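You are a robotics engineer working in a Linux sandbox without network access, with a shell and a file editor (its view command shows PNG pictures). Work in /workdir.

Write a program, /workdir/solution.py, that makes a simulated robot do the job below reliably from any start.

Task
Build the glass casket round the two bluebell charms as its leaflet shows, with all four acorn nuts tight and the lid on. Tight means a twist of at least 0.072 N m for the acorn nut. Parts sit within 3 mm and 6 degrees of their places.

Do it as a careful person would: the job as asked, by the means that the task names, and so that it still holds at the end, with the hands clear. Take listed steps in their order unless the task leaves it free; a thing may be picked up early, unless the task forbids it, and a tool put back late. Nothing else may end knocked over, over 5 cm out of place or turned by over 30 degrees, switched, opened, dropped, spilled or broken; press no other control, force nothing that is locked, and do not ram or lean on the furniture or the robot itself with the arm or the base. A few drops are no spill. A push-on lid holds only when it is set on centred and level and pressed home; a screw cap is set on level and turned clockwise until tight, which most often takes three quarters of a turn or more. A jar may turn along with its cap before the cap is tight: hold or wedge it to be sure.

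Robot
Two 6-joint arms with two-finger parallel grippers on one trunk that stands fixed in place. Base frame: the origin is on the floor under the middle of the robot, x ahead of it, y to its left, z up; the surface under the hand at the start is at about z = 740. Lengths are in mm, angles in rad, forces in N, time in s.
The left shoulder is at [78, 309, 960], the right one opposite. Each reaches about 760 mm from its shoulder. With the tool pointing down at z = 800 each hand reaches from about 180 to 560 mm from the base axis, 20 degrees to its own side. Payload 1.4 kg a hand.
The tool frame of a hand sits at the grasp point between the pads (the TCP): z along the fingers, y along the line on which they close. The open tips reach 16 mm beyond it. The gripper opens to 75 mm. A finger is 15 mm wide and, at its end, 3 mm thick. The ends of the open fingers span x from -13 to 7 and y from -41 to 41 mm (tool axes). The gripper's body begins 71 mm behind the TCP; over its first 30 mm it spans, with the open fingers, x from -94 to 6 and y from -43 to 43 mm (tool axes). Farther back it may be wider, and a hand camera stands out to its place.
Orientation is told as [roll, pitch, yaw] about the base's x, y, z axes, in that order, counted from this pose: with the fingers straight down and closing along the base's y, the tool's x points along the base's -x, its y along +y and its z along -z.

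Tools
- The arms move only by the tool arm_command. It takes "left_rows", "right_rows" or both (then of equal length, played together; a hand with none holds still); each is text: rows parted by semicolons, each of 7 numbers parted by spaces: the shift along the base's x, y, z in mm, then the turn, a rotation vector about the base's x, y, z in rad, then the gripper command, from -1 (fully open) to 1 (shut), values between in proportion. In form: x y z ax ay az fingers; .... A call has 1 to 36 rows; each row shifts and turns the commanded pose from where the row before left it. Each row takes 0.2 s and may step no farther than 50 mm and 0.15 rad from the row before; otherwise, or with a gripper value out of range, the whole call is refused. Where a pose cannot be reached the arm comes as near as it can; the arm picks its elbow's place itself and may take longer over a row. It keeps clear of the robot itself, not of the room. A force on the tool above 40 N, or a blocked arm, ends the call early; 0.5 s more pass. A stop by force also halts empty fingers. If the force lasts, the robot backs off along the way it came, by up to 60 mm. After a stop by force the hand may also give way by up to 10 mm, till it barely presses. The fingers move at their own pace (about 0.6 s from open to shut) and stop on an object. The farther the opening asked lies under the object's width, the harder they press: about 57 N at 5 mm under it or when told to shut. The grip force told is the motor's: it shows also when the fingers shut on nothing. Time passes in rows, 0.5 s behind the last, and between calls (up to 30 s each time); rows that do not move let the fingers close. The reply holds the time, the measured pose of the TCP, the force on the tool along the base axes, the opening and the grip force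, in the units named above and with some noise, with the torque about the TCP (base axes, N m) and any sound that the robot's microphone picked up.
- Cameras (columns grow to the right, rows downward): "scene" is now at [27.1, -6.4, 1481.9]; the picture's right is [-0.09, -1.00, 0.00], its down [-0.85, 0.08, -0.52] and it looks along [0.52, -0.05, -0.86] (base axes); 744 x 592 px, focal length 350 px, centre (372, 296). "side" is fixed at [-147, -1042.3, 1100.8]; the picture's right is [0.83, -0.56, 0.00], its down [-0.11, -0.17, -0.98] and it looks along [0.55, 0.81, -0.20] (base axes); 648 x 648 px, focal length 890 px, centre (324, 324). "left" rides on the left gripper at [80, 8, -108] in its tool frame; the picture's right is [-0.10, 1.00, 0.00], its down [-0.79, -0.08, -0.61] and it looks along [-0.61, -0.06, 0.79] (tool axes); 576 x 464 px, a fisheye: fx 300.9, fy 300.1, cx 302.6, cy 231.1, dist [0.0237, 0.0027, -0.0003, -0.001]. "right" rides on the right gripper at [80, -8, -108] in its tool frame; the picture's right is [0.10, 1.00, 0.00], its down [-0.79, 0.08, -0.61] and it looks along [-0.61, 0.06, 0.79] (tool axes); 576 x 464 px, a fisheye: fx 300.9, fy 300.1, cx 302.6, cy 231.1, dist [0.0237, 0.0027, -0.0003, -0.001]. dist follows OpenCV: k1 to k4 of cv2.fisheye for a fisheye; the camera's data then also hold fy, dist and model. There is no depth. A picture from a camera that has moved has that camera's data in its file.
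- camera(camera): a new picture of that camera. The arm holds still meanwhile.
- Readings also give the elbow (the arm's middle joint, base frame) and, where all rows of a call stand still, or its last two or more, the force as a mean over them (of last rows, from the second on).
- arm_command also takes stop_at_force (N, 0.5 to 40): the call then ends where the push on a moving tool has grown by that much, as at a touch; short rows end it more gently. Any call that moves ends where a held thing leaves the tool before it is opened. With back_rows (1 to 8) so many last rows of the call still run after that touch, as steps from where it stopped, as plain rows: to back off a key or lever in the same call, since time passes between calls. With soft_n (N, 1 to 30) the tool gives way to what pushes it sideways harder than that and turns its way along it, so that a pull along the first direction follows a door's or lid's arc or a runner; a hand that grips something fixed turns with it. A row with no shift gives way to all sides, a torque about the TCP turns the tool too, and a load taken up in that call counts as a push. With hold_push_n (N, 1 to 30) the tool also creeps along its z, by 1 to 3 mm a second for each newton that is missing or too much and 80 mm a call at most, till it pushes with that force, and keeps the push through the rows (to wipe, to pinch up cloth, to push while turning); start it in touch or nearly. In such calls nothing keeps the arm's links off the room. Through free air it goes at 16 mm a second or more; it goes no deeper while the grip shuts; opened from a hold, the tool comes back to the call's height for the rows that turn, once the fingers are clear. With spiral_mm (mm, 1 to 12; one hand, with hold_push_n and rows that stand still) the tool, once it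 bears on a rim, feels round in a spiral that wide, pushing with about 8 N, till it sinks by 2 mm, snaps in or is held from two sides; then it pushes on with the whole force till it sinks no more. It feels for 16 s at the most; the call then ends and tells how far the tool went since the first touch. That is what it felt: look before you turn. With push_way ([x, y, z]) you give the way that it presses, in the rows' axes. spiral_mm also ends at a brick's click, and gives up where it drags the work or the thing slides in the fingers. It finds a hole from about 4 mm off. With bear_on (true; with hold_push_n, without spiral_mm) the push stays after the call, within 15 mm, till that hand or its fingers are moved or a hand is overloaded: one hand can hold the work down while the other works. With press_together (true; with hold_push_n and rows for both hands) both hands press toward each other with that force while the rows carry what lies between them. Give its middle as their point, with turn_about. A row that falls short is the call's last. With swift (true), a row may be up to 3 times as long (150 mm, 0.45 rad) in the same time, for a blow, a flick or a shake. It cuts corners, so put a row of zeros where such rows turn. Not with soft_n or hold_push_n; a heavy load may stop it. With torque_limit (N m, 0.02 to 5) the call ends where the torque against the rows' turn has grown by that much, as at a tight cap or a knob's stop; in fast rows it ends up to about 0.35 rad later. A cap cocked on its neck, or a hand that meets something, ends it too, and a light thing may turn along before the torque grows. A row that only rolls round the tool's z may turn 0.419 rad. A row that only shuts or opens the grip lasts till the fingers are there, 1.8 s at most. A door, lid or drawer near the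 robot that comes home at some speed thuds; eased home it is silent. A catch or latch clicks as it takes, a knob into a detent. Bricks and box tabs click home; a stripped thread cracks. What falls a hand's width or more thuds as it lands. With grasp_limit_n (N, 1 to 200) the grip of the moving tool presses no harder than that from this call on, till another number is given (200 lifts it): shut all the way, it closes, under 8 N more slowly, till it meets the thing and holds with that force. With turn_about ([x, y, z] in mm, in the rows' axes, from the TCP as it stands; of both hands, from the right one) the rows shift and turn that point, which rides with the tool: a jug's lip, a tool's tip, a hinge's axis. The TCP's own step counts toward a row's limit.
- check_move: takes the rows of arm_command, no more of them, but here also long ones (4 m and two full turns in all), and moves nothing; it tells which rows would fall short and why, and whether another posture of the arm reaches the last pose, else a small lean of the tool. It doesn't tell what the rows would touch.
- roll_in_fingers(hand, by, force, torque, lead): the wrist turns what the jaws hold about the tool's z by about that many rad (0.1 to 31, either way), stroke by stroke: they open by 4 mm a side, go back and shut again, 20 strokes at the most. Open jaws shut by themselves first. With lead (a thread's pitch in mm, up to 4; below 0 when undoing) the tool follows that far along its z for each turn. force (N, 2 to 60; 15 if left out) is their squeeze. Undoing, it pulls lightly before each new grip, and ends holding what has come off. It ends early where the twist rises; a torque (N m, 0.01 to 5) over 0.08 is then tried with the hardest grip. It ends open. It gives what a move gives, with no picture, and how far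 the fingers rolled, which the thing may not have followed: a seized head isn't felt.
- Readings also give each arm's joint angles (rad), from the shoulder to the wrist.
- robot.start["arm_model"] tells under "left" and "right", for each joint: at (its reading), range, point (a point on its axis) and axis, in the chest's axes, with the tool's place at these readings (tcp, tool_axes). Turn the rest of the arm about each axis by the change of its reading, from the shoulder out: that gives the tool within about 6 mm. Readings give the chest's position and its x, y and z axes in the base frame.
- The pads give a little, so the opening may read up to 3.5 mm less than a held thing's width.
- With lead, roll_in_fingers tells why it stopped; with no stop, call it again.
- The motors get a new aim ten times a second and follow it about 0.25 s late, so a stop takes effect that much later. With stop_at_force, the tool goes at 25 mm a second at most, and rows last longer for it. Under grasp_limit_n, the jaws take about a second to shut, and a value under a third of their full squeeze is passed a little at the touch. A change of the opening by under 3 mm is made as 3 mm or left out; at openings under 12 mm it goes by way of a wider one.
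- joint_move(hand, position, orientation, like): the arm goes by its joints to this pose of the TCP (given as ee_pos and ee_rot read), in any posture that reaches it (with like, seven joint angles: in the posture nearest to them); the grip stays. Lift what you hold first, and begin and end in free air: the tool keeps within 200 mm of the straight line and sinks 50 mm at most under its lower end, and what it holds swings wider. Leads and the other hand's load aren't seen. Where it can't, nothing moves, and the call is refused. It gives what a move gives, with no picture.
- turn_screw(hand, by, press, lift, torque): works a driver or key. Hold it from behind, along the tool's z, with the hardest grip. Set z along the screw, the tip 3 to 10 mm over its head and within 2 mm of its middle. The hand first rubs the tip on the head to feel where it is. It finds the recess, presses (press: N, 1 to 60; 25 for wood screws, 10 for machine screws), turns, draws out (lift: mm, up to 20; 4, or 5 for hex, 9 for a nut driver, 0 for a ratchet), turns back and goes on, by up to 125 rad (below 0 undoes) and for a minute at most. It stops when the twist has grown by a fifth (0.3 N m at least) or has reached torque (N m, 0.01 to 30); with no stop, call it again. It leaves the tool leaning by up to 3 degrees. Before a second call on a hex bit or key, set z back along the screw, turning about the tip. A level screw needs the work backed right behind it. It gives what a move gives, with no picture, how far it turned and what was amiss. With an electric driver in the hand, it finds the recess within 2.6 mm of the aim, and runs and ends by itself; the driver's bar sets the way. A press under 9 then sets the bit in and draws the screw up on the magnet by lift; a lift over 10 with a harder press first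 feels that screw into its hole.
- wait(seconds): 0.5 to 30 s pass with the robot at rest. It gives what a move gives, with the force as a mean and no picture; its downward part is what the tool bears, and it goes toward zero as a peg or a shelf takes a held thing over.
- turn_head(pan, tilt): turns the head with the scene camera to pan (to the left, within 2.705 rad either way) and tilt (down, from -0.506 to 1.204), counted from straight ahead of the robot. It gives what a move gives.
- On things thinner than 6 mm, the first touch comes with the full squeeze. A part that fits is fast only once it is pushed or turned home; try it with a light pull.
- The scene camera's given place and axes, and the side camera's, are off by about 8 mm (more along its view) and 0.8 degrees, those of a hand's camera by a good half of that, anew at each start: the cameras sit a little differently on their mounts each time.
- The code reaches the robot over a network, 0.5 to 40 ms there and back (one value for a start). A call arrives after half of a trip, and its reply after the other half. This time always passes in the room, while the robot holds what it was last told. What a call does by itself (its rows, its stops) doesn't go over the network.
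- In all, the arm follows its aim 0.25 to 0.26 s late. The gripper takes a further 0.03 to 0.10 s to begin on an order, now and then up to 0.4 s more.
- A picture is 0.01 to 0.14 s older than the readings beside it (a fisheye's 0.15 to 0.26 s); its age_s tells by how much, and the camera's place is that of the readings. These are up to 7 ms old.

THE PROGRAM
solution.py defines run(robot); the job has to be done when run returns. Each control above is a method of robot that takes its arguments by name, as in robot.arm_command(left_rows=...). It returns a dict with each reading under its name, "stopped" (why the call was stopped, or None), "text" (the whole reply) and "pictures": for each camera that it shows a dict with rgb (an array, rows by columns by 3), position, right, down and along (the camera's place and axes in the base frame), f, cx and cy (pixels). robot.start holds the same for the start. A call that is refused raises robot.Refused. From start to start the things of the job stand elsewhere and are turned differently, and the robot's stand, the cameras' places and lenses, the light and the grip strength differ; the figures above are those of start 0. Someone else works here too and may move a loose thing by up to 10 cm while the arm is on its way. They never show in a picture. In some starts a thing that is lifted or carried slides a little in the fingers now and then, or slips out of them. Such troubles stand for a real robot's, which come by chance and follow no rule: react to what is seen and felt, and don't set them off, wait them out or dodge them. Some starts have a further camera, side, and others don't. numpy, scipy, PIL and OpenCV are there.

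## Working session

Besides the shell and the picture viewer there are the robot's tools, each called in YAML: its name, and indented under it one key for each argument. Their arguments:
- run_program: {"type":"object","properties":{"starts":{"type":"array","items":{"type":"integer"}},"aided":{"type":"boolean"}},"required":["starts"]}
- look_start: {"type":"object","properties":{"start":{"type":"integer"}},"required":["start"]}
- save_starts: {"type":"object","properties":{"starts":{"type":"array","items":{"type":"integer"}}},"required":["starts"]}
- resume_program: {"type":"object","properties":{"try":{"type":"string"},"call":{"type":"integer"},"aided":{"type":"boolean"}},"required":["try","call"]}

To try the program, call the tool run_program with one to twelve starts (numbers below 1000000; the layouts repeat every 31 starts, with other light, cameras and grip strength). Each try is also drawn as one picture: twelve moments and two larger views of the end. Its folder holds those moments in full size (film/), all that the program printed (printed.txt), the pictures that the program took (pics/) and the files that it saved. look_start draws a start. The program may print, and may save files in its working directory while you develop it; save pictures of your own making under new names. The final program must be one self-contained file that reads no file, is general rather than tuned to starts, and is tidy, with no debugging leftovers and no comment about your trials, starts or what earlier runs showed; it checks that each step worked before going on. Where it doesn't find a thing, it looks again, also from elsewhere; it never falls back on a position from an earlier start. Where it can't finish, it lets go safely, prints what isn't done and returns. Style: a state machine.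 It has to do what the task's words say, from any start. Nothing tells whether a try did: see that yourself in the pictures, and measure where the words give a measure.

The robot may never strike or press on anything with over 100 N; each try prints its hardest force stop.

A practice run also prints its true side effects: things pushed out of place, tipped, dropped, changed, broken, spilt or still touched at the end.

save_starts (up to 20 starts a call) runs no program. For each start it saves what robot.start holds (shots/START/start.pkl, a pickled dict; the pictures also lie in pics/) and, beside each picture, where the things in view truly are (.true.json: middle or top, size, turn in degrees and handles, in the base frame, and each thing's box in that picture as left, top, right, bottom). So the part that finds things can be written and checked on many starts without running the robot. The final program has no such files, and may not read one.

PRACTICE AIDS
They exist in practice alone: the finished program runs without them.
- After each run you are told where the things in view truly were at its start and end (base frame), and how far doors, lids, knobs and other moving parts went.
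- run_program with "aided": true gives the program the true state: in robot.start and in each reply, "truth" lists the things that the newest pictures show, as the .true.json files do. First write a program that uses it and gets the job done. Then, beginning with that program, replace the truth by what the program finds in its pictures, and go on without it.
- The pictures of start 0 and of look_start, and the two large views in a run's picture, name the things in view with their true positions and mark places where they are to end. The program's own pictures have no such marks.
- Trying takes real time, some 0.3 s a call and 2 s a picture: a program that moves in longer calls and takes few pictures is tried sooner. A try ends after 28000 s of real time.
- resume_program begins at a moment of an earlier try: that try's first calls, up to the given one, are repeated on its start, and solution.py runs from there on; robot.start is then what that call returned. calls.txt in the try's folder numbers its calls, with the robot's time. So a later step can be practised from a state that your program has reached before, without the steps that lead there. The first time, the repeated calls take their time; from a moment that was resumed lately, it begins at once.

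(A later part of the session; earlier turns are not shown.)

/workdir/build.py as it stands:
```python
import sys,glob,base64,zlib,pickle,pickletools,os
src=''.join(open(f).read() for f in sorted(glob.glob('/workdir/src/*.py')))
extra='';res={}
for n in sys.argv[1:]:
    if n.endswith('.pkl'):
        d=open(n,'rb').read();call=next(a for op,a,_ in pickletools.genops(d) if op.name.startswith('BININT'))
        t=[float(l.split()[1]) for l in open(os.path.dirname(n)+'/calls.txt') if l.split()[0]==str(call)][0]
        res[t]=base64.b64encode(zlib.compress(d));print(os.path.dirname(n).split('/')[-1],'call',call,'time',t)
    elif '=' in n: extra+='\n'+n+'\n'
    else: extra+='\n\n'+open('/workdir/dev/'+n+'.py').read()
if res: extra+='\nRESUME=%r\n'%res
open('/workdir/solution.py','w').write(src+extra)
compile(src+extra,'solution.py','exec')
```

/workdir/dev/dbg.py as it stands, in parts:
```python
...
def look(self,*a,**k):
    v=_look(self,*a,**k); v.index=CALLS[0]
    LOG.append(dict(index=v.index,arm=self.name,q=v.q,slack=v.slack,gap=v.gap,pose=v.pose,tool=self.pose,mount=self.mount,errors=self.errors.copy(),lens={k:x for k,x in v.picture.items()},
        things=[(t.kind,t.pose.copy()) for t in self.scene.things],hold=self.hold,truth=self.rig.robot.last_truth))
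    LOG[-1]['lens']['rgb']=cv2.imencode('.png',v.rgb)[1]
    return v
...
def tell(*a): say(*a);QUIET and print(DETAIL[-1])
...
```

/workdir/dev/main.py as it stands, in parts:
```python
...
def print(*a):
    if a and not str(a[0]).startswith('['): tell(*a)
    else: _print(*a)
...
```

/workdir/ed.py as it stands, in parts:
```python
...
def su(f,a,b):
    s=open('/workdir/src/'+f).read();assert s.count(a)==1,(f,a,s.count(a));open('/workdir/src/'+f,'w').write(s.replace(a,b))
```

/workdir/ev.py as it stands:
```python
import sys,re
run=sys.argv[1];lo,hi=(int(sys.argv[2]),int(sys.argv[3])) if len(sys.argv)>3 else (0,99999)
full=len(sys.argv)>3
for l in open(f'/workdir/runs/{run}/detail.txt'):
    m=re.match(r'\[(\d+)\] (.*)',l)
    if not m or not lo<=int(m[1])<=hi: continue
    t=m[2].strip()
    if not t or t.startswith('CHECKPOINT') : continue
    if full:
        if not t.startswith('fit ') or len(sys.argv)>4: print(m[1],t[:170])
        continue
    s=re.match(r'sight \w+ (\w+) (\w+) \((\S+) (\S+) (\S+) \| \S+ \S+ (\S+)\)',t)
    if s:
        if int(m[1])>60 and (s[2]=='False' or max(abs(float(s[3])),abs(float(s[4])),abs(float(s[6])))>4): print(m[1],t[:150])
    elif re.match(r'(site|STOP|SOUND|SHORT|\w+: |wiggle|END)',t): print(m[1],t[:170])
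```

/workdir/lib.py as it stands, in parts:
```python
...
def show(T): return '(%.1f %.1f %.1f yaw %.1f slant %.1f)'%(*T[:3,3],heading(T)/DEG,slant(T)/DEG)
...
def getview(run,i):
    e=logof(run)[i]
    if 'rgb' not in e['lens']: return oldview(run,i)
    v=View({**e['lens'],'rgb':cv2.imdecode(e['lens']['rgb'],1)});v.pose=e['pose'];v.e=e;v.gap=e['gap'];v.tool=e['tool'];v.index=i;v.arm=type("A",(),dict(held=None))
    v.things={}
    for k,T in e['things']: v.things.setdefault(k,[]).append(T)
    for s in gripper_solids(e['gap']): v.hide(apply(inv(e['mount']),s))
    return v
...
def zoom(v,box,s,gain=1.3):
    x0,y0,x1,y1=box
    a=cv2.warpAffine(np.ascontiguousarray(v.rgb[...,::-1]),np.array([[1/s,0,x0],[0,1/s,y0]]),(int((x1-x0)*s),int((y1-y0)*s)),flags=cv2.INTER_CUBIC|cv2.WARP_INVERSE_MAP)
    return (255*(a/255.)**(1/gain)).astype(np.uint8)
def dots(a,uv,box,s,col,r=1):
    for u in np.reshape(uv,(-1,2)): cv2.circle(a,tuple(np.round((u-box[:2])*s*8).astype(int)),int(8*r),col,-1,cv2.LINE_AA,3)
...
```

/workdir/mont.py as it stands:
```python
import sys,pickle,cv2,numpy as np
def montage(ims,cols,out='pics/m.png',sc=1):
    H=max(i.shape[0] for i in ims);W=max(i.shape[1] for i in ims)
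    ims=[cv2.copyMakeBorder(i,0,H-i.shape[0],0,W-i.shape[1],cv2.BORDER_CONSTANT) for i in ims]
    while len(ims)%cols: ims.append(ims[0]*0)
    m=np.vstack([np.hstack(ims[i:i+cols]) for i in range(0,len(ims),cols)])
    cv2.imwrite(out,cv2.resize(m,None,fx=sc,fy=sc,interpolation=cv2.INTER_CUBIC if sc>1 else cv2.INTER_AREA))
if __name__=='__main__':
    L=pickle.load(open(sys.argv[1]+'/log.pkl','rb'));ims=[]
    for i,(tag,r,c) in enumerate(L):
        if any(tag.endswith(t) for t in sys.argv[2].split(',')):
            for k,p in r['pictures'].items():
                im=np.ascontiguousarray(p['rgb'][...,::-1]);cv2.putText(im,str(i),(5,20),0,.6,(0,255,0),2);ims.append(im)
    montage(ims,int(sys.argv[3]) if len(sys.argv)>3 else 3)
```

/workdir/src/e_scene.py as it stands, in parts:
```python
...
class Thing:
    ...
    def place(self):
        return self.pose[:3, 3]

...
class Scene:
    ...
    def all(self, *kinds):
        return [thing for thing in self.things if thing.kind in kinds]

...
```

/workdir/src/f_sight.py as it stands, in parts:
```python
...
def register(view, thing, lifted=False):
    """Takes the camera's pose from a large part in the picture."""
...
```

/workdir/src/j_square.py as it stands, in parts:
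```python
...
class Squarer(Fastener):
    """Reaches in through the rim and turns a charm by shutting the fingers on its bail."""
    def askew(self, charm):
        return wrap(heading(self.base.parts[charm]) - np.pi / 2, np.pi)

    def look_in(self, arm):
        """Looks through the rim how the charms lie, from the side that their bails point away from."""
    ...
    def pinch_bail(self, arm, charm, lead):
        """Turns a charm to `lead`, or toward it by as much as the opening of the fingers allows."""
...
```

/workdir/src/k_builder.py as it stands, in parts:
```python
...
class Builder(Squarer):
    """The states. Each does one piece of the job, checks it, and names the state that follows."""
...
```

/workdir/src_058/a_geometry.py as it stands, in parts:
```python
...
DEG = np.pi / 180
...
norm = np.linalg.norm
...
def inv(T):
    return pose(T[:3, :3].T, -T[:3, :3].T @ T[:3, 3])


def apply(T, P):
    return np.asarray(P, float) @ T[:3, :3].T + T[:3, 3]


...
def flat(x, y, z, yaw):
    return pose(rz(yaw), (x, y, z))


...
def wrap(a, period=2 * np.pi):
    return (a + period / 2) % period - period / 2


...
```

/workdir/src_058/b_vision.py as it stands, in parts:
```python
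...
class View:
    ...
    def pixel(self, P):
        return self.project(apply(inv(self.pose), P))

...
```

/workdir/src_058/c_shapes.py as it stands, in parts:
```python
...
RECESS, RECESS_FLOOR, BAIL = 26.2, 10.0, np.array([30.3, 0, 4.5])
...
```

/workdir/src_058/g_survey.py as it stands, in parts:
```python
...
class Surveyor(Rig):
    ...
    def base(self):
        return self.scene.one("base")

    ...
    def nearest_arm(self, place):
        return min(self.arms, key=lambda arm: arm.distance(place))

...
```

```bash
cd /workdir && grep -n "def travel" -B2 -A60 src/e_scene.py && grep -n "def viewpoint" -A28 src/e_scene.py && grep -n "def inspect" -A32 src/h_worker.py
```

```text
207-        return self.within_reach(shift(*back, rise) @ T) if rise or inward else T
208-
209:    def travel(self, goal):
210-        """Goes to a pose, over the things where the direct way is not clear."""
211-        other = self.rig.other(self)
212-        if not other.parked and not other.busy:
213-            other.park()
214-        self.parked = False
215-        self._route(goal)
216-
217-    def ways_to(self, goal):
218-        """Ways to a pose, from low to high, each with the clearance that it lacks."""
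219-        start = self.pose
220-        if norm(between(start, goal)[:3]) < 60 and self.way_room([start, goal]) >= min(20, self.room(start), self.room(goal)) - 1.5:
221-            yield 0, [goal]
222-        for level, inward in [(level, 0) for level in range(750, 961, 30)] + [(870, 80), (930, 80), (900, 160)]:
223-            aloft = [self.raised(T, level, inward) for T in (start, goal)]
224-            lack = max(20 - self.way_room(aloft), *(min(20, self.room(T)) - 1.5 - self.way_room([T, high])
225-                                                    for T, high in zip((start, goal), aloft)))
226-            yield lack + 100 * (min(self.spare(T) for T in aloft) < -30), aloft + [goal]
227-
228-    def way_to(self, goal):
229-        alone, tight = self.rig.other(self).parked, []
230-        for lack, way in self.ways_to(goal):
231-            if lack > 0:
232-                tight.insert(0, (lack, way))
233-            elif alone or not self.barred(way):
234-                return way
235-        tight.sort(key=lambda entry: entry[0])
236-        for lack, way in tight:
237-            if lack < tight[0][0] + 5 and (alone or not self.barred(way)):
238-                return way
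239-        raise Trouble("the %s arm finds no way past the other one" % self.name)
240-
241-    def _route(self, goal):
242-        for _ in range(2):
243-            way = self.way_to(goal)
244-            if not self.aim_known and self.room(self.pose) < 12 and len(way) > 1:
245-                self.glide(way[0], pace=20, hold=0)
246-            if self.room(self.pose) >= 12:
247-                self.regain_aim()
248-            stopped = self.swing([T for T in way if T is goal or norm(between(self.pose, T)) > 3], pace=36 if self.held is None else 24)
249-            if stopped:
250-                raise Trouble("the %s arm was stopped: %s" % (self.name, stopped))
251-            miss = between(self.pose, goal)
252-            if norm(miss[:3]) < 25 and norm(miss[3:]) < 8 * DEG:
253-                return
254-            say('   SHORT', dif(self.pose, goal), self.rig.reply['text'][:300])
255-        raise Trouble("the %s hand does not get to its place" % self.name)
256-
257-    @property
258-    def home(self):
259-        return hand_pose((200, 500 * self.side, 1000), 0.95 * self.side)
260-
261-    def park(self):
262-        """Takes the hand out of the way; the other one first, where that bars its way."""
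263-        other = self.rig.other(self)
264-        try:
265-            self._route(self.home)
266-        except Trouble:
267-            if other.parked or other.held is not None:
268-                raise
269-            other._route(other.home)
274:    def viewpoint(self, target, turn=0.0, tilt=0.0, lean=0.0, distance=90.0, aside=(15, 0)):
275-        """A clear pose within reach, near the one asked for, from which the camera sees the target."""
276-        for more_tilt, more_distance in sorted(itertools.product(np.arange(0, 0.9, 0.1), range(0, 160, 15)),
277-                                               key=lambda more: more[0] * 150 + more[1]):
278-            for less_turn in (1, 0.7, 0.4, 0):
279-                T = hand_pose((0, 0, 0), self.azimuth(target) + turn * less_turn, tilt + more_tilt, lean)
280-                T[:3, 3] = target - T[:3, :3] @ (*aside, distance + more_distance)
281-                if self.spare(T) > SPARE and self.distance(T[:3, 3]) > 170 and self.room(T) > 20:
282-                    return T
283-        raise Trouble("the %s hand finds no place to look from" % self.name)
284-
285-    def overlook(self, target, turn):
286-        """A clear pose from which the camera looks down on a small thing, steeply and from near by. With its cost."""
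287-        choices = []
288-        for pitch, roll, ahead, distance in itertools.product(
289-                np.arange(-0.3, 1.1, 0.1), np.sign(turn) * np.arange(0.4, 2, 0.3), (-30, 0, 40, 80), (55, 75, 100, 140, 190)):
290-            R = rz(self.azimuth(target)) @ ry(-pitch) @ rz(roll) @ DOWN
291-            T = pose(R, target - R @ (ahead, 0, distance))
292-            line = target - apply(T, self.mount[:3, 3])
293-            slope = np.arccos(-unit(line)[2])
294-            cost = norm(line) + 150 * abs(slope - 0.45) + 20 * abs(roll - turn) + 30 * abs(pitch) + 0.2 * abs(ahead)
295-            choices.append((cost + 100 * (ahead < 0 and distance < 140), T))
296-        return next(((cost, T) for cost, T in sorted(choices, key=lambda choice: choice[0])
297-                     if self.spare(T) > SPARE and self.distance(T[:3, 3]) > 150 and self.room(T, 75) > 20), (np.inf, None))
235:    def inspect(self, arm, thing):
236-        """From above a part in the casket, and then from the side, looks how it sits. Gives its pose in the casket."""
237-        arm.send([], hold=1)
238-        views, roll = [], wrap(heading(arm.pose @ pose(DOWN)) - arm.azimuth(thing.place))
239-        for turn in (None, roll - 1.3 * np.sign(roll), roll / 2, -roll / 2):
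240-            if turn is not None:
241-                arm.travel(arm.viewpoint(thing.middle, turn, distance=70))
242-            view = arm.look()
243-            # The rim hides too much of the base for that to be found.
244-            if thing.kind == "rim" or sight(self, view, self.base, 12, 0.25) or sight(self, view, self.base, within=60):
245-                views.append(view)
246-            if len(views) == 2 + (thing.kind == "charm"):
247-                break
248-        if not views:
249-            raise Lost(self.base)
250-        for view in views if thing.kind != "rim" else ():
251-            register(view, self.base)
252-        fit = fit_on_cushion(views, thing, self.base) if thing.kind == "charm" else fit_in_casket(views, thing)
253-        say('   inspect', thing.kind, fit.score, fit.count, dif(self.base.parts[thing], inv(self.base.pose) @ fit.pose))
254-        if fit.score < 0.18:
255-            del self.base.parts[thing]
256-            raise Lost(thing)
257-        return inv(self.base.pose) @ fit.pose
258-
259-    def let_go(self, arm):
260-        """Lowers what the hand holds until it bears on something, and opens the hand."""
261-        drop = next((z for z in range(0, 300, 2) if arm.room(shift(z=-z) @ arm.pose) < 0), 0)
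262-        press_down(arm, shift(z=-drop) @ arm.pose, 0)
263-        release(arm, arm.plan.grip.opening, 60)
264-
265-    def put_back(self, arm):
266-        """Returns the held part to where it can lie."""
267-        thing = arm.held
```

```bash
cd /workdir && cat > e1.py <<'EOF'
from ed import *
su('j_nuts.py','''        return self.find_casket(arm)

    def find_casket(self, arm):
        before, view, self.base.anchor = self.base.pose, arm.look(), None
''','''        return self.find_casket(arm.look())

    def find_casket(self, view):
        before, self.base.anchor = self.base.pose, None
''')
su('j_nuts.py','''            self.find_casket(arm)
            slip''','''            self.find_casket(arm.look())
            slip''')
su('j_square.py','''            self.find_casket(arm)
            views.append(arm.look())
            register(views[-1], self.base)
        for view in views[:-1]:
''','''            views.append(arm.look())
            self.find_casket(views[-1])
        for view in views:
''')
su('j_square.py','''            self.find_casket(arm)
            arm.settle''','''            self.find_casket(arm.look())
            arm.settle''')
EOF
python3 e1.py && grep -n find_casket src/*.py
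cat > dev/exp.py <<'EOF'
_sq=Builder.square_charms
def tr(self,label):
    T=self.robot.last_truth
    b=min([t for t in T if t['name']=='casket base'] or [dict(centre=[0,0,0],yaw=0)],key=lambda t:norm(np.array(t['centre'][:2])-self.base.place[:2]))
    cs=[t for t in T if t['name']=='bluebell charm' and norm(np.array(t['centre'][:2])-self.base.place[:2])<60]
    B=flat(*b['centre'][:2],740,b['yaw']*DEG)
    tell(label,'seen',[(round(self.base.parts[c][0,3]),round(self.askew(c)/DEG,1)) for c in self.scene.all('charm')],'true base',b['centre'][:2],b['yaw'],[(np.round(apply(inv(B),t['centre']),1).tolist(),round(wrap((t['yaw']-b['yaw'])*DEG,np.pi)/DEG,1),t.get('tilt')) for t in cs])
def square_charms(self):
    arm=self.nearest_arm(self.base.place)
    self.look_in(arm);tr(self,'start')
    a,b=self.scene.all('charm')
    for c,l in((a,7),(b,-7),(a,14),(b,-14)):
        self.pinch_bail(arm,c,l*DEG);self.look_in(arm);tr(self,'after %d'%l)
    _li=Squarer.look_in
    def li(s,arm): _li(s,arm);tr(s,'look')
    Squarer.look_in=li
    return _sq(self)
Builder.square_charms=square_charms
EOF
python3 build.py dbg runs/055_start203/ck_0640_fit_nuts.pkl QUIET=True MAXSET=2 'START_AT="square_charms"' 'STOP_AT="fit_lid"' exp main; python3 lint.py | grep -v ^unused
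```

```text
src/j_nuts.py:160:        return self.find_casket(arm.look())
src/j_nuts.py:162:    def find_casket(self, view):
src/j_nuts.py:259:            self.find_casket(arm.look())
src/j_square.py:29:            self.find_casket(views[-1])
src/j_square.py:46:            self.find_casket(arm.look())
055_start203 call 640 time 949.2
undefined traceback in step
set()
```

resume_program:
  try: "055_start203"
  call: 640
  aided: true

```text
start 203: the program ran to its end; ended at 2935 s after 1234 calls; force stops 0; side effects: none; picture: runs/060_start203/film.png
truly, at the start (base frame, mm): casket base middle [525.0, 17.0, 773.0], turned -80.0 degrees; velvet cushion middle [351.0, 33.0, 746.0], turned 123.0 degrees; bluebell charm middle [699.0, -164.0, 746.0], turned -174.0 degrees; bluebell charm middle [644.0, -300.0, 750.0], turned -82.0 degrees; long pane middle [572.0, 185.0, 771.0], turned -115.0 degrees; short pane middle [528.0, 205.0, 771.0], turned -115.0 degrees; long pane middle [485.0, 225.0, 771.0], turned -115.0 degrees; short pane middle [441.0, 245.0, 771.0], turned -115.0 degrees; casket rim middle [567.0, -164.0, 759.0], turned -90.0 degrees; casket lid middle [415.0, -123.0, 753.0], turned 179.0 degrees; acorn nut middle [360.0, -435.0, 747.0], turned -175.0 degrees; acorn nut middle [450.0, -210.0, 747.0], turned -62.0 degrees; acorn nut middle [445.0, -298.0, 755.0], turned 39.0 degrees; acorn nut middle [400.0, -394.0, 747.0], turned 119.0 degrees; acorn board middle [499.0, -309.0, 744.0], turned -86.0 degrees; fluted bead middle [460.0, -395.0, 752.0], turned 0.0 degrees
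truly, at the end (base frame, mm): casket base middle [366.0, 11.0, 773.0], turned -91.0 degrees; velvet cushion middle [366.0, 11.0, 758.0], turned 88.0 degrees; bluebell charm middle [356.0, -16.0, 767.0], turned 89.0 degrees; bluebell charm middle [359.0, 37.0, 767.0], turned 87.0 degrees; long pane middle [403.0, 10.0, 775.0], turned -91.0 degrees; short pane middle [365.0, -46.0, 775.0], turned -1.0 degrees; long pane middle [329.0, 12.0, 775.0], turned -91.0 degrees; short pane middle [367.0, 68.0, 775.0], turned -1.0 degrees; casket rim middle [367.0, 10.0, 800.0], turned -91.0 degrees; casket lid middle [415.0, -123.0, 753.0], turned 179.0 degrees; acorn nut middle [402.0, -47.0, 811.0], turned 22.0 degrees; acorn nut middle [404.0, 67.0, 811.0], turned -133.0 degrees; acorn nut middle [330.0, 69.0, 811.0], turned -138.0 degrees; acorn nut middle [328.0, -45.0, 811.0], turned 42.0 degrees; pane board middle [505.0, 215.0, 750.0], turned -115.0 degrees; rim board middle [567.0, -164.0, 748.0], turned -90.0 degrees
[648] square_charms: a charm is not seen through the rim
[1844] square_charms: a charm is not seen through the rim
[1850] start seen [(26, np.float64(1.3)), (-26, np.float64(-14.0))] true base [366.0, 11.0] -91.0 [([27.2, -9.5, 27.0], 0.0, 0), ([-25.9, -7.5, 27.0], -2.0, 0)]
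[1874] square_charms: a charm is not seen through the rim
[1874] END recover setbacks 3 tight 4 seated 12
```

```bash
cd /workdir && python3 ev.py 060_start203 640 660; python3 ev.py 060_start203 1835 1880; sed -n 1,60p lib.py
```

```text
640 STATE square_charms 0 949.2
643 sight left base True (-0.38 -0.57 -0.77 | 0.00 0.00 0.64) None 18
645 sight left base True (0.97 -0.11 0.46 | 0.00 0.00 0.11) None 19
648 sight left base True (-0.29 0.80 -0.46 | 0.00 0.00 0.07) None 20
648 bail 0.58 1.67 0.58 (27.0 -0.5 22.1 yaw -88.7 slant 1.3)
648 bail 0.58 0.08 0.5 (-26.4 -0.1 21.3 yaw -110.2 slant 3.0)
648 square_charms: a charm is not seen through the rim
648 STATE recover 19 969.3
648 STATE check_parts 19 969.3
648 STATE fit_cushion 19 969.3
648 STATE fit_charms 19 969.3
648 STATE fit_panes 19 969.3
648 STATE return_rack 19 969.3
648 STATE gather_nuts 19 969.3
648 STATE fit_rim 19 969.3
648 STATE fit_nuts 19 969.3
652 sight right base True (-0.42 -0.10 0.49 | 0.00 0.00 -0.28) None 21
656 stroke 0.05 11.8 [0.6 0.  3.6]
1836 STATE square_charms 2636 2872.0
1840 sight left base True (0.49 -1.50 -0.45 | 0.00 0.00 -1.98) None 87
1842 sight left base True (0.35 -1.14 0.11 | 0.00 0.00 -0.13) None 88
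1844 sight left base True (0.39 -0.71 -0.13 | 0.00 0.00 -0.00) None 89
1844 bail 0.54 1.88 0.54 (25.8 -0.8 22.6 yaw -88.8 slant 1.8)
1844 bail 0.56 0.17 0.48 (-26.8 0.4 21.1 yaw -102.3 slant 2.4)
1844 square_charms: a charm is not seen through the rim
1844 STATE recover 2650 2888.8
1844 STATE check_parts 2650 2888.8
1844 STATE fit_cushion 2650 2888.8
1844 STATE fit_charms 2650 2888.8
1844 STATE fit_panes 2650 2888.8
1844 STATE return_rack 2650 2888.8
1844 STATE gather_nuts 2650 2888.8
1844 STATE fit_rim 2650 2888.8
1844 STATE fit_nuts 2650 2888.8
1844 STATE tighten_nuts 2650 2888.8
1844 STATE square_charms 2650 2888.8
1846 sight left base True (-0.71 2.55 -0.73 | 0.00 0.00 0.03) None 90
1848 sight left base True (0.44 -1.91 1.17 | 0.00 0.00 -0.08) None 91
1850 sight left base True (-0.60 0.96 -0.62 | 0.00 0.00 0.00) None 92
1850 bail 0.52 2.6 0.54 (26.3 -0.8 21.9 yaw -88.7 slant 1.8)
1850 bail 0.67 0.3 0.55 (-25.5 -0.6 17.0 yaw -104.0 slant 4.3)
1850 start seen [(26, np.float64(1.3)), (-26, np.float64(-14.0))] true base [366.0, 11.0] -91.0 [([27.2, -9.5, 27.0], 0.0, 0), ([-25.9, -7.5, 27.0], -2.0, 0)]
1852 sight left base True (0.03 -0.25 0.20 | 0.00 0.00 0.63) None 93
1854 sight left base True (-0.36 -0.36 -0.06 | 0.00 0.00 -0.02) None 94
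1864 pinch 3.57 (-0.24 0.32 3.57 | 0.19 0.03 0.26) 9.11
1870 sight left base True (0.78 0.30 0.34 | 0.00 0.00 -0.71) None 95
1872 sight left base True (0.21 -0.78 0.16 | 0.00 0.00 0.14) None 96
1874 sight left base True (-0.35 0.42 -0.65 | 0.00 0.00 0.05) None 97
1874 bail 0.52 2.34 0.53 (25.9 -0.9 22.1 yaw -88.3 slant 1.7)
1874 bail 0.67 0.16 0.54 (-25.2 -0.6 17.0 yaw -108.4 slant 6.1)
1874 square_charms: a charm is not seen through the rim
1874 END recover setbacks 3 tight 4 seated 12
import glob,pickle,json,sys,os,time
for f in sorted(glob.glob('/workdir/src/*.py')): exec(compile(open(f).read(),f,'exec'))
np.set_printoptions(precision=2,suppress=True,linewidth=170)
from mont import montage
def show(T): return '(%.1f %.1f %.1f yaw %.1f slant %.1f)'%(*T[:3,3],heading(T)/DEG,slant(T)/DEG)
_logs={}
def logof(run):
    if run not in _logs: _logs[run]={e['index']:e for e in pickle.load(open(f'/workdir/runs/{run}/log.pkl','rb'))}
    return _logs[run]
def getview(run,i):
    e=logof(run)[i]
    if 'rgb' not in e['lens']: return oldview(run,i)
    v=View({**e['lens'],'rgb':cv2.imdecode(e['lens']['rgb'],1)});v.pose=e['pose'];v.e=e;v.gap=e['gap'];v.tool=e['tool'];v.index=i;v.arm=type("A",(),dict(held=None))
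    v.things={}
    for k,T in e['things']: v.things.setdefault(k,[]).append(T)
    for s in gripper_solids(e['gap']): v.hide(apply(inv(e['mount']),s))
    return v
def dif(A,B):
    e=between(A,B);return '(%.2f %.2f %.2f | %.2f %.2f %.2f)'%(*e[:3],*e[3:]/DEG)
def bgr(v): return np.ascontiguousarray(v.rgb[...,::-1])
def sheet(run,idx,cols=3,sc=1):
    ims=[]
    for i in idx or logof(run):
        a=bgr(getview(run,i));cv2.putText(a,str(i),(5,22),0,.7,(0,0,255),2);ims.append(a)
    montage(ims,cols,sc=sc)
def picfile(run,i):
    calls=[l.split() for l in open(f'/workdir/runs/{run}/calls.txt')];cams=[int(c[0]) for c in calls if 'camera' in c]
    fs=sorted([f for f in glob.glob(f'/workdir/runs/{run}/pics/*.png') if int(os.path.basename(f).split('_')[0])>0],key=lambda f:int(os.path.basename(f).split('_')[0]))
    if len(fs)==len(cams): return fs[cams.index(i)]
    p=logof(run)[i]['lens']['position']
    return min(fs,key=lambda f:norm(np.array(json.load(open(f[:-4]+'.json')).get('position',(0,0,0)))-p))
def oldview(run,i):
    e=logof(run)[i];f=picfile(run,i)
    v=View({**e['lens'],'rgb':np.ascontiguousarray(cv2.imread(f)[...,::-1])});v.pose=e['pose'];v.e=e
    if 'mount' in e:
        v.gap=e['gap']
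        for s in gripper_solids(e['gap']): v.hide(apply(inv(e['mount']),s))
    return v
def zoom(v,box,s,gain=1.3):
    x0,y0,x1,y1=box
    a=cv2.warpAffine(np.ascontiguousarray(v.rgb[...,::-1]),np.array([[1/s,0,x0],[0,1/s,y0]]),(int((x1-x0)*s),int((y1-y0)*s)),flags=cv2.INTER_CUBIC|cv2.WARP_INVERSE_MAP)
    return (255*(a/255.)**(1/gain)).astype(np.uint8)
def dots(a,uv,box,s,col,r=1):
    for u in np.reshape(uv,(-1,2)): cv2.circle(a,tuple(np.round((u-box[:2])*s*8).astype(int)),int(8*r),col,-1,cv2.LINE_AA,3)
def draw(v,shape,T,s=None,box=None,gain=1.3,W=750):
    P,uv,t,n=edge_pixels(v,shape,T);off,st=nearest_edges(v,uv,t,n,2,1)
    box=np.array((*(uv.min(0)-10),*(uv.max(0)+10)) if box is None else box,float)
    s=s or W/max(box[2]-box[0],(box[3]-box[1])*1.3)
    a=zoom(v,box,s,gain);ok=(abs(off)<.7)&(st>0);dots(a,uv[ok],box,s,(0,255,0));dots(a,uv[~ok],box,s,(0,0,255));return a
def moves(run,lo=0,hi=1e9):
    for m in pickle.load(open(f'/workdir/runs/{run}/moves.pkl','rb')):
        if lo<=m['call']<=hi:
            s=1 if m['arm']=='left' else -1
            a=forward(s,m['qa']);r=forward(s,m['q'])
            print(m['call'],m['arm'][0],'K' if m['known'] else '?',m['n'],m['hold'],np.round(m['pose'][:3,3],1),'lag',np.round(r[:3,3]-a[:3,3],1),'F',m['force'],m['gap'],m['opt'] or '')
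def load(path):
    G=globals()
    class U(pickle.Unpickler):
        def persistent_load(s,i): return None if i in('!robot','!none') or type(i) is tuple else G[i]
    return U(open('/workdir/runs/'+path,'rb')).load()[1]
```

```bash
cd /workdir && export OMP_NUM_THREADS=1 && cat > t1.py <<'EOF'
from lib import *
run='060_start203'
ims=[]
for i in (643,645,648,1846,1848,1850):
    v=getview(run,i);B=v.things['base'][0]
    uv=v.pixel(apply(B,[(x,y,z) for x in(-60,60) for y in(-40,40) for z in(20,62)]))
    c=(uv.min(0)+uv.max(0))/2;h=110
    box=np.array([c[0]-h,c[1]-h*.8,c[0]+h,c[1]+h*.8]);s=2.8
    a=zoom(v,box,s)
    for T in v.things['charm']:
        dots(a,v.pixel(apply(T,[(0,0,5),(22,0,BAIL[2]),(33,0,BAIL[2])])),box,s,(0,255,0),2)
    cv2.putText(a,str(i),(5,22),0,.7,(0,0,255),2);ims.append(a)
    print(i,show(inv(B)@v.pose))
montage(ims,3)
EOF
python3 t1.py
```

```text
643 (-53.7 -61.5 203.5 yaw 131.3 slant 141.8)
645 (-53.4 23.9 200.0 yaw 51.2 slant 142.2)
648 (-58.3 11.2 203.9 yaw 63.7 slant 141.6)
1846 (-61.6 3.6 203.3 yaw 71.3 slant 141.7)
1848 (-52.9 22.2 201.6 yaw 53.5 slant 142.2)
1850 (-57.4 10.1 203.9 yaw 65.3 slant 141.8)
```

View /workdir/pics/m.png

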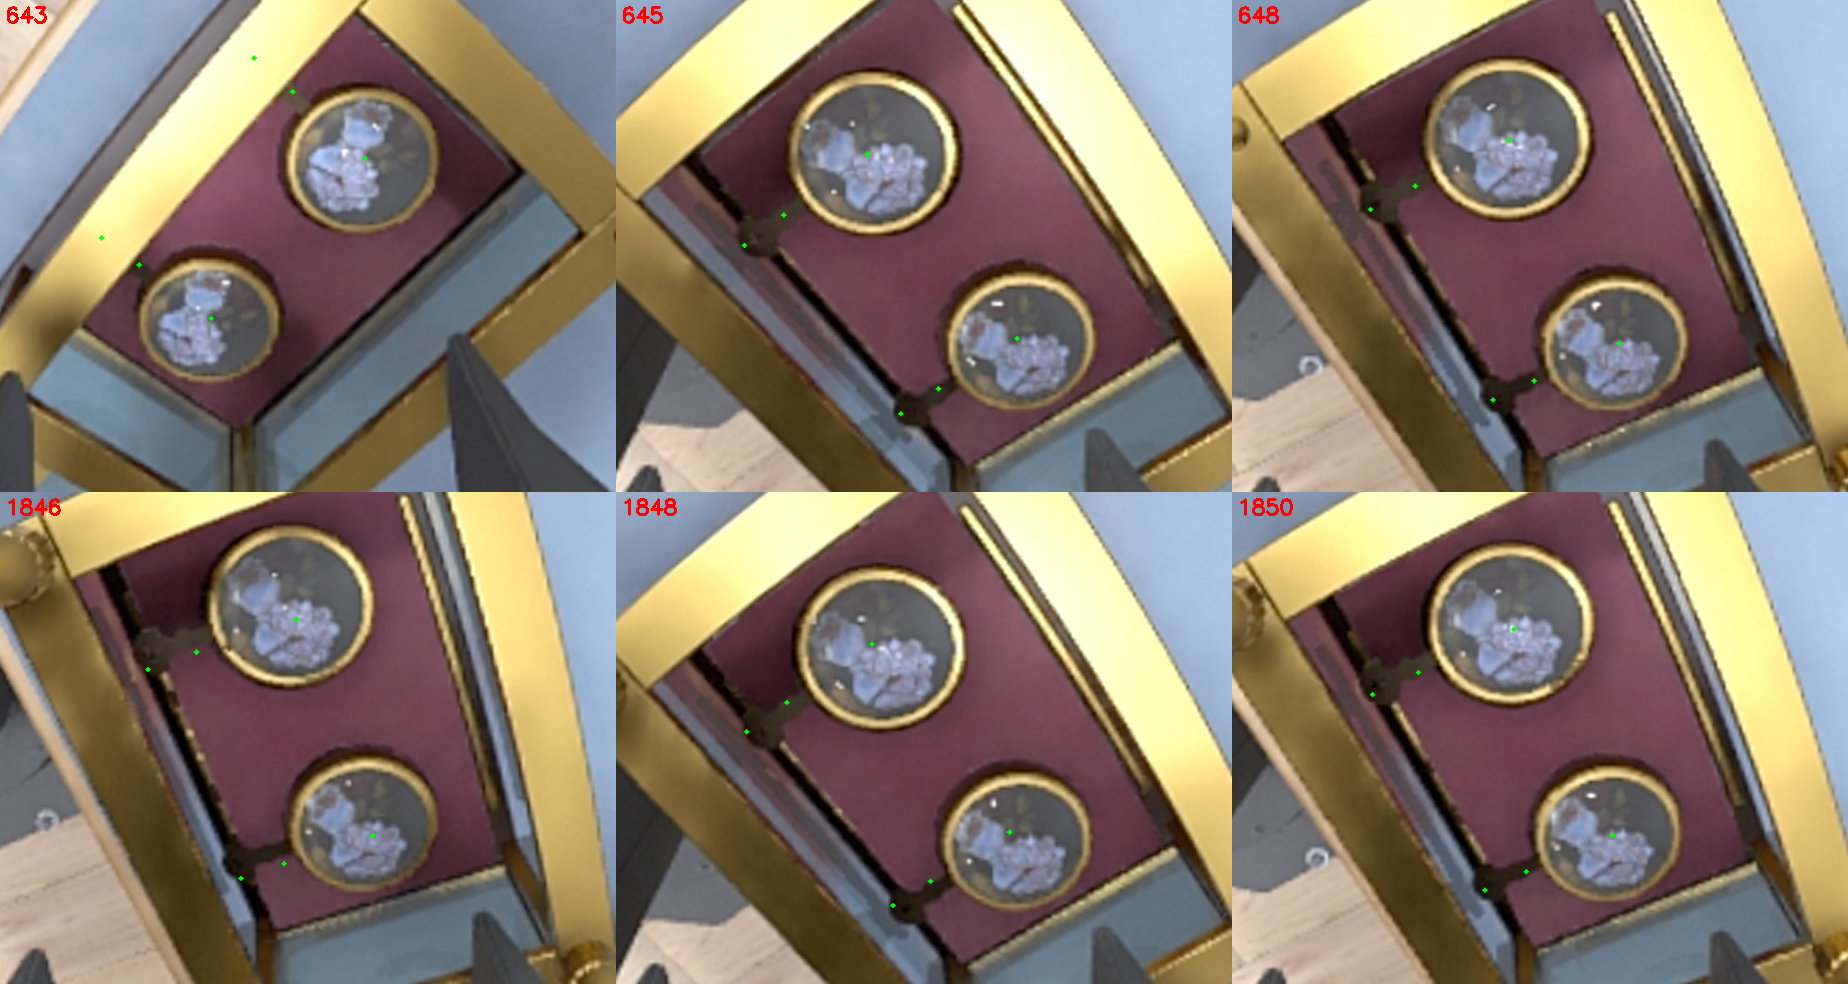

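```bash
cd /workdir && ls -t *.py | head -20; grep -n "def lit" -A14 src/b_vision.py; grep -n "def sample" -A8 src/b_vision.py; grep -n "BAIL\b" src/c_shapes.py; grep -ln "neck_merits\|fit_on_cushion" *.py
```

```text
t1.py
solution.py
e1.py
lib.py
t11.py
t10.py
t9.py
trk.py
t3.py
t2.py
slid.py
bias.py
t.py
jolt2.py
fr.py
jolt.py
ch.py
lint2.py
final.py
t6.py
84:    def lit(self, place, radius=35.0):
85-        """The same view, brightened so that the surroundings of that place are of middling brightness."""
86-        a = np.arange(60) * 2.4
87-        uv = self.pixel(place + radius * np.sqrt(a / a[-1])[:, None] * np.c_[np.cos(a), np.sin(a), 0 * a])
88-        uv, view = uv[self.shows(uv)], copy.copy(self)
89-        if len(uv):
90-            gain = np.clip(130 / (np.median(self.sample(uv[None]).mean(2)) + 1), 1, 4)
91-            view.image, view.maps = self.image * np.float32(gain), None
92-        return view
93-
94-    def without(self, *bodies, margin=3):
95-        """The same view with the outlines of convex bodies (corners in the base frame) left out."""
96-        view = copy.copy(self)
97-        view.hidden, view.maps = self.hidden.copy(), None
98-        for body in bodies:
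51:    def sample(self, uv, image=None):
52-        image = self.image if image is None else image
53-        grid = uv.reshape(-1, uv.shape[-2], 2).astype(np.float32)
54-        out = cv2.remap(image, grid, None, cv2.INTER_LINEAR, borderMode=cv2.BORDER_REPLICATE)
55-        return out.reshape(uv.shape[:-1] + image.shape[2:])
56-
57-    def shows(self, uv):
58-        inside = ((uv > 3) & (uv < self.size - 4)).all(-1)
59-        at = np.clip(np.round(uv), 0, self.size - 1).astype(int)
10:RECESS, RECESS_FLOOR, BAIL = 26.2, 10.0, np.array([30.3, 0, 4.5])
89:    shape.circle((BAIL[0], 0, BAIL[2]), 4.9, 12, 2.3)
90:    shape.rod((19, 0, BAIL[2]), (25, 0, BAIL[2]), 2, 4)
solution.py
```

```bash
cd /workdir && cat t11.py; echo ------; cat t10.py; echo -----; cat t9.py; echo ----; cat trk.py; sed -n 1,50p src/b_vision.py
```

```text
from lib import *
import lib
# per charm placement: bail direction in world, hand yaw relative, result
for r in sorted(os.path.basename(p) for p in glob.glob('runs/055_*')+glob.glob('runs/048_*')):
    D=[l.strip() for l in open(f'runs/{r}/detail.txt')];last=None
    for n,l in enumerate(D):
        if 'take charm' in l: last=l
        if 'inspect charm' in l and last:
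            w=last.split('->');yaw=float(w[1].split('yaw')[1].split()[0]);z0=w[0].split('(')[1].split()[2]
            print(r[-3:],'toward' if abs(yaw)>90 else 'away  ',' '.join(last.split()[3:8]),z0,l.split('charm')[1],'FAIL' if 'not in its' in ' '.join(D[n+1:n+3]) else '');last=None
------
from lib import *
F=[]
for z in np.arange(16.5,-66,-1.):
    rear=np.interp(-z,(-16,-2,34,50,62),(-4.3,-17,-50,-72,-94));thick=np.interp(-z,(-16,12,30,50,64),(2.8,7.7,15.4,23.6,26))
    F+=[(x,y,z) for x in np.linspace(rear,6.8,16) for y in(.2,thick)]
F=np.array(F)
def pts(op): return np.vstack([(F+(0,op/2,0))*(1,s,1) for s in(1,-1)])
# frame: x along bail, origin disc centre on the cushion top; casket: y_out = +y
def room(P):
    z=P[:,2];x=P[:,0]-.7;y=abs(P[:,1])+RECESS
    pane=np.where(z<34.4,np.minimum(35.5-abs(x),55.5-y),99).min()
    d=np.minimum(31-abs(x),51-y);dz=np.maximum(np.maximum(34.4-z,z-38.4),0)
    rim=np.hypot(np.maximum(d,0),dz)+np.minimum(d,0)*(dz==0)
    return pane,rim.min()
def disc(P):
    r=np.hypot(P[:,0],P[:,1]);return np.maximum(r-17,P[:,2]-5.75-4*np.clip(1-(r/15)**2,0,1)).min()
for yaw,tilts in((180,np.arange(-20,1,4)),(165,np.arange(-24,1,4)),(0,np.arange(36,57,4))):
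  for tilt in tilts:
    for front in(30,32,33.5):
        T=hand_pose((0,0,0),yaw*DEG,tilt*DEG);tip=apply(T,TIP_CORNERS)
        T[:3,3]=(front-tip[:,0].max(),-tip[:,1].mean(),-tip[:,2].min())
        P=apply(T,pts(20));Q=apply(T,pts(6))
        low=Q[(Q[:,2]<3.5)]
        print(yaw,tilt,front,'pane %.1f rim %.1f'%room(P),'disc open %.1f shut %.1f'%(disc(P),disc(Q)),'span %.1f %.1f'%(low[:,0].min(),low[:,0].max()),'body',apply(T,BODY_POINTS)[:,2].min().round())
-----
from lib import *
import lib,re
def neck(view,T,turns):
    spots=np.array([[(r,y,BAIL[2]) for r in np.linspace(20,25,5)] for y in(-4.6,-3.6,-.8,0,.8,3.6,4.6)])
    uv=view.pixel(np.array([apply(T@pose(rz(a)),spots) for a in turns]))
    red=np.log(view.sample(uv)[...,0]+8)
    ridge=np.minimum(red[:,:2].mean(1),red[:,5:].mean(1))-red[:,2:5].mean(1)
    return (np.clip(ridge,-.3,1)*view.shows(uv).all(1)).mean(1)
rows=[]
for r in sys.argv[1:]:
    L=logof(r);idx=sorted(L)
    for l in open(f'runs/{r}/detail.txt'):
        if 'inspect charm' not in l: continue
        c=int(l[1:l.index(']')]);ii=[i for i in idx if i<=c][-2:]
        vs=[getview(r,i) for i in ii];sc=world(vs[-1]);b=sc.one('base')
        tr=L[ii[-1]]['truth'];tb=[t for t in tr if t['name']=='casket base']
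        if not tb: continue
        B=flat(*tb[0]['centre'][:2],740,tb[0]['yaw']*DEG);B=min([B,B@pose(rz(np.pi))],key=lambda A:abs(between(A,b.pose)[5]))
        try:
            for v in vs: register(v,b)
        except Lost: continue
        for ch,s in b.parts.items():
            if ch.kind!='charm': continue
            tc=[t for t in tr if t['name']=='bluebell charm' and norm((apply(inv(B),t['centre'])-apply(s,(0,0,0)))[:2])<16]
            if not tc: continue
            ty=wrap(tc[0]['yaw']*DEG+np.pi/2-heading(B))/DEG
            ws=[v.lit(ch.place).without(*b.bodies(1),margin=1) for v in vs]
            f=best(refine(ws,SHAPES['disc'],T,(3,3,2,.05,.05,.001),6) for T in [ch.pose]+slide(ws[0],SHAPES['disc'],[ch.pose],16,True))
            turns=np.arange(-180,180)*DEG;m=np.array([neck(w,f.pose,turns) for w in ws]);t=m.sum(0);k=t.argmax()
            far=abs(wrap(turns-turns[k]))>.3
            T=f.pose@pose(rz(turns[k]));g=refine(ws,SHAPES['charm'],T,(.5,.5,.5,.02,.02,.03),2)
            print(r[-3:],c,'true %.1f tilt %.0f'%(ty,tc[0]['tilt']),'neck %.1f refined %.1f'%tuple(wrap(heading(inv(b.pose)@A)-ty*DEG)/DEG for A in(T,g.pose)),m[:,k],'rival %.2f'%t[far].max(),'%.2f'%f.score)
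    lib._logs.clear()
----
from lib import *
def pics(run):
    fs=[f for f in glob.glob(f'/workdir/runs/{run}/pics/*.png') if 'left' in f or 'right' in f]
    return sorted((int(os.path.basename(f).split('_')[0]),f) for f in fs)
def pview(f):
    j=json.load(open(f[:-4]+'.json'));j['rgb']=np.ascontiguousarray(cv2.imread(f)[...,::-1]);return View(j)
def track(run,B,lo=0,hi=1e9,minc=60):
    out=[];corr={}
    for i,f in pics(run)[::-1]:
        if not lo<=i<=hi: continue
        v=pview(f);eye=apply(inv(B),v.pose[:3,3])
        if norm(eye)>330: continue
        uv=v.pixel(B[:3,3]+20*UP)
        if not(20<uv[0]<556 and 20<uv[1]<444): continue
        try: fit=search(v,SHAPES['base'],B,60)
        except Exception as e: continue
        if fit.pose is None or fit.score<.22: continue
        v.pose=B@inv(fit.pose)@v.pose
        row=[]
        for x in(RECESS,-RECESS):
            w=v.lit(apply(B,(x,0,24)))
            st=[B@flat(x,0,FLOOR+RECESS_FLOOR,0)@pose(rz(a*DEG)) for a in np.r_[np.arange(-24,25,3)+90,np.arange(-24,25,3)-90]]
            m=[bail_merit(w,T) for T in st]
            fs=[refine([w],SHAPES['charm'],st[k],(1,1,.5,.01,.01,.05),3) for k in np.argsort(m)[-4:]]
            c=best(fs)
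            if c.pose is None: row.append(None);continue
            s=inv(B)@c.pose;row.append((heading(s)/DEG,s[0,3],s[1,3],s[2,3]-FLOOR-RECESS_FLOOR,slant(s)/DEG,c.score,max(m)))
        out.append((i,os.path.basename(f)[-9:-4],fit.score,row))
    return out[::-1]
if __name__=='__main__':
    run=sys.argv[1];x,y,a=map(float,sys.argv[2:5]);lo,hi=map(int,sys.argv[5:7])
    for i,n,s,row in track(run,flat(x,y,740,a*DEG),lo,hi):
        print(i,n[-1],'%.2f'%s,' | '.join('%6.1f (%5.1f %4.1f %4.1f) s%.0f %.2f %.2f'%r if r and r[5]>.25 and r[6]>.08 else '-'*5 for r in row))


# ---------------------------------------------------------------- pictures

class View:
    """A picture with its lens and the camera's pose."""

    def __init__(self, picture):
        self.picture, self.rgb = picture, picture["rgb"]
        self.focal = np.array([picture["f"], picture.get("fy", picture["f"])])
        self.centre = np.array([picture["cx"], picture["cy"]])
        self.dist = picture.get("dist")
        axes = np.array([picture["right"], picture["down"], picture["along"]], float).T
        self.pose = pose(rot(log(axes)), picture["position"])
        self.size = np.array(self.rgb.shape[1::-1])
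        self.image = cv2.GaussianBlur(self.rgb.astype(np.float32), (0, 0), 0.6)
        self.hidden, self.maps = np.zeros(self.rgb.shape[:2], np.uint8), None
        if self.dist is not None:
            self.hidden[norm(np.indices(self.size).T - self.centre, axis=2) > 1.06 * self.focal[0]] = 1

    def _stretch(self, angle):
        t, k = np.minimum(angle * angle, 2.5), self.dist
        return 1 + t * (k[0] + t * (k[1] + t * (k[2] + t * k[3])))

    def project(self, P):
        """Pixels of points that are given in the camera's frame."""
        if self.dist is None:
            scale = 1 / np.maximum(P[..., 2], 1e-3)
        else:
            r = np.maximum(np.hypot(P[..., 0], P[..., 1]), 1e-9)
            angle = np.arctan2(r, P[..., 2])
            scale = angle * self._stretch(angle) / r
        return self.centre + self.focal * P[..., :2] * scale[..., None]

    def pixel(self, P):
        return self.project(apply(inv(self.pose), P))

    def ray(self, uv):
        xy = (np.asarray(uv, float) - self.centre) / self.focal
        r = np.maximum(norm(xy, axis=-1, keepdims=True), 1e-9)
        angle = np.arctan(r) if self.dist is None else r
        if self.dist is not None:
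            for _ in range(8):
                angle = r / self._stretch(angle)
        return np.concatenate([xy / r * np.sin(angle), np.cos(angle)], -1)

    def on_level(self, uv, z):
        d = self.ray(uv) @ self.pose[:3, :3].T
        return self.pose[:3, 3] + d * (z - self.pose[2, 3]) / d[..., 2:]
```

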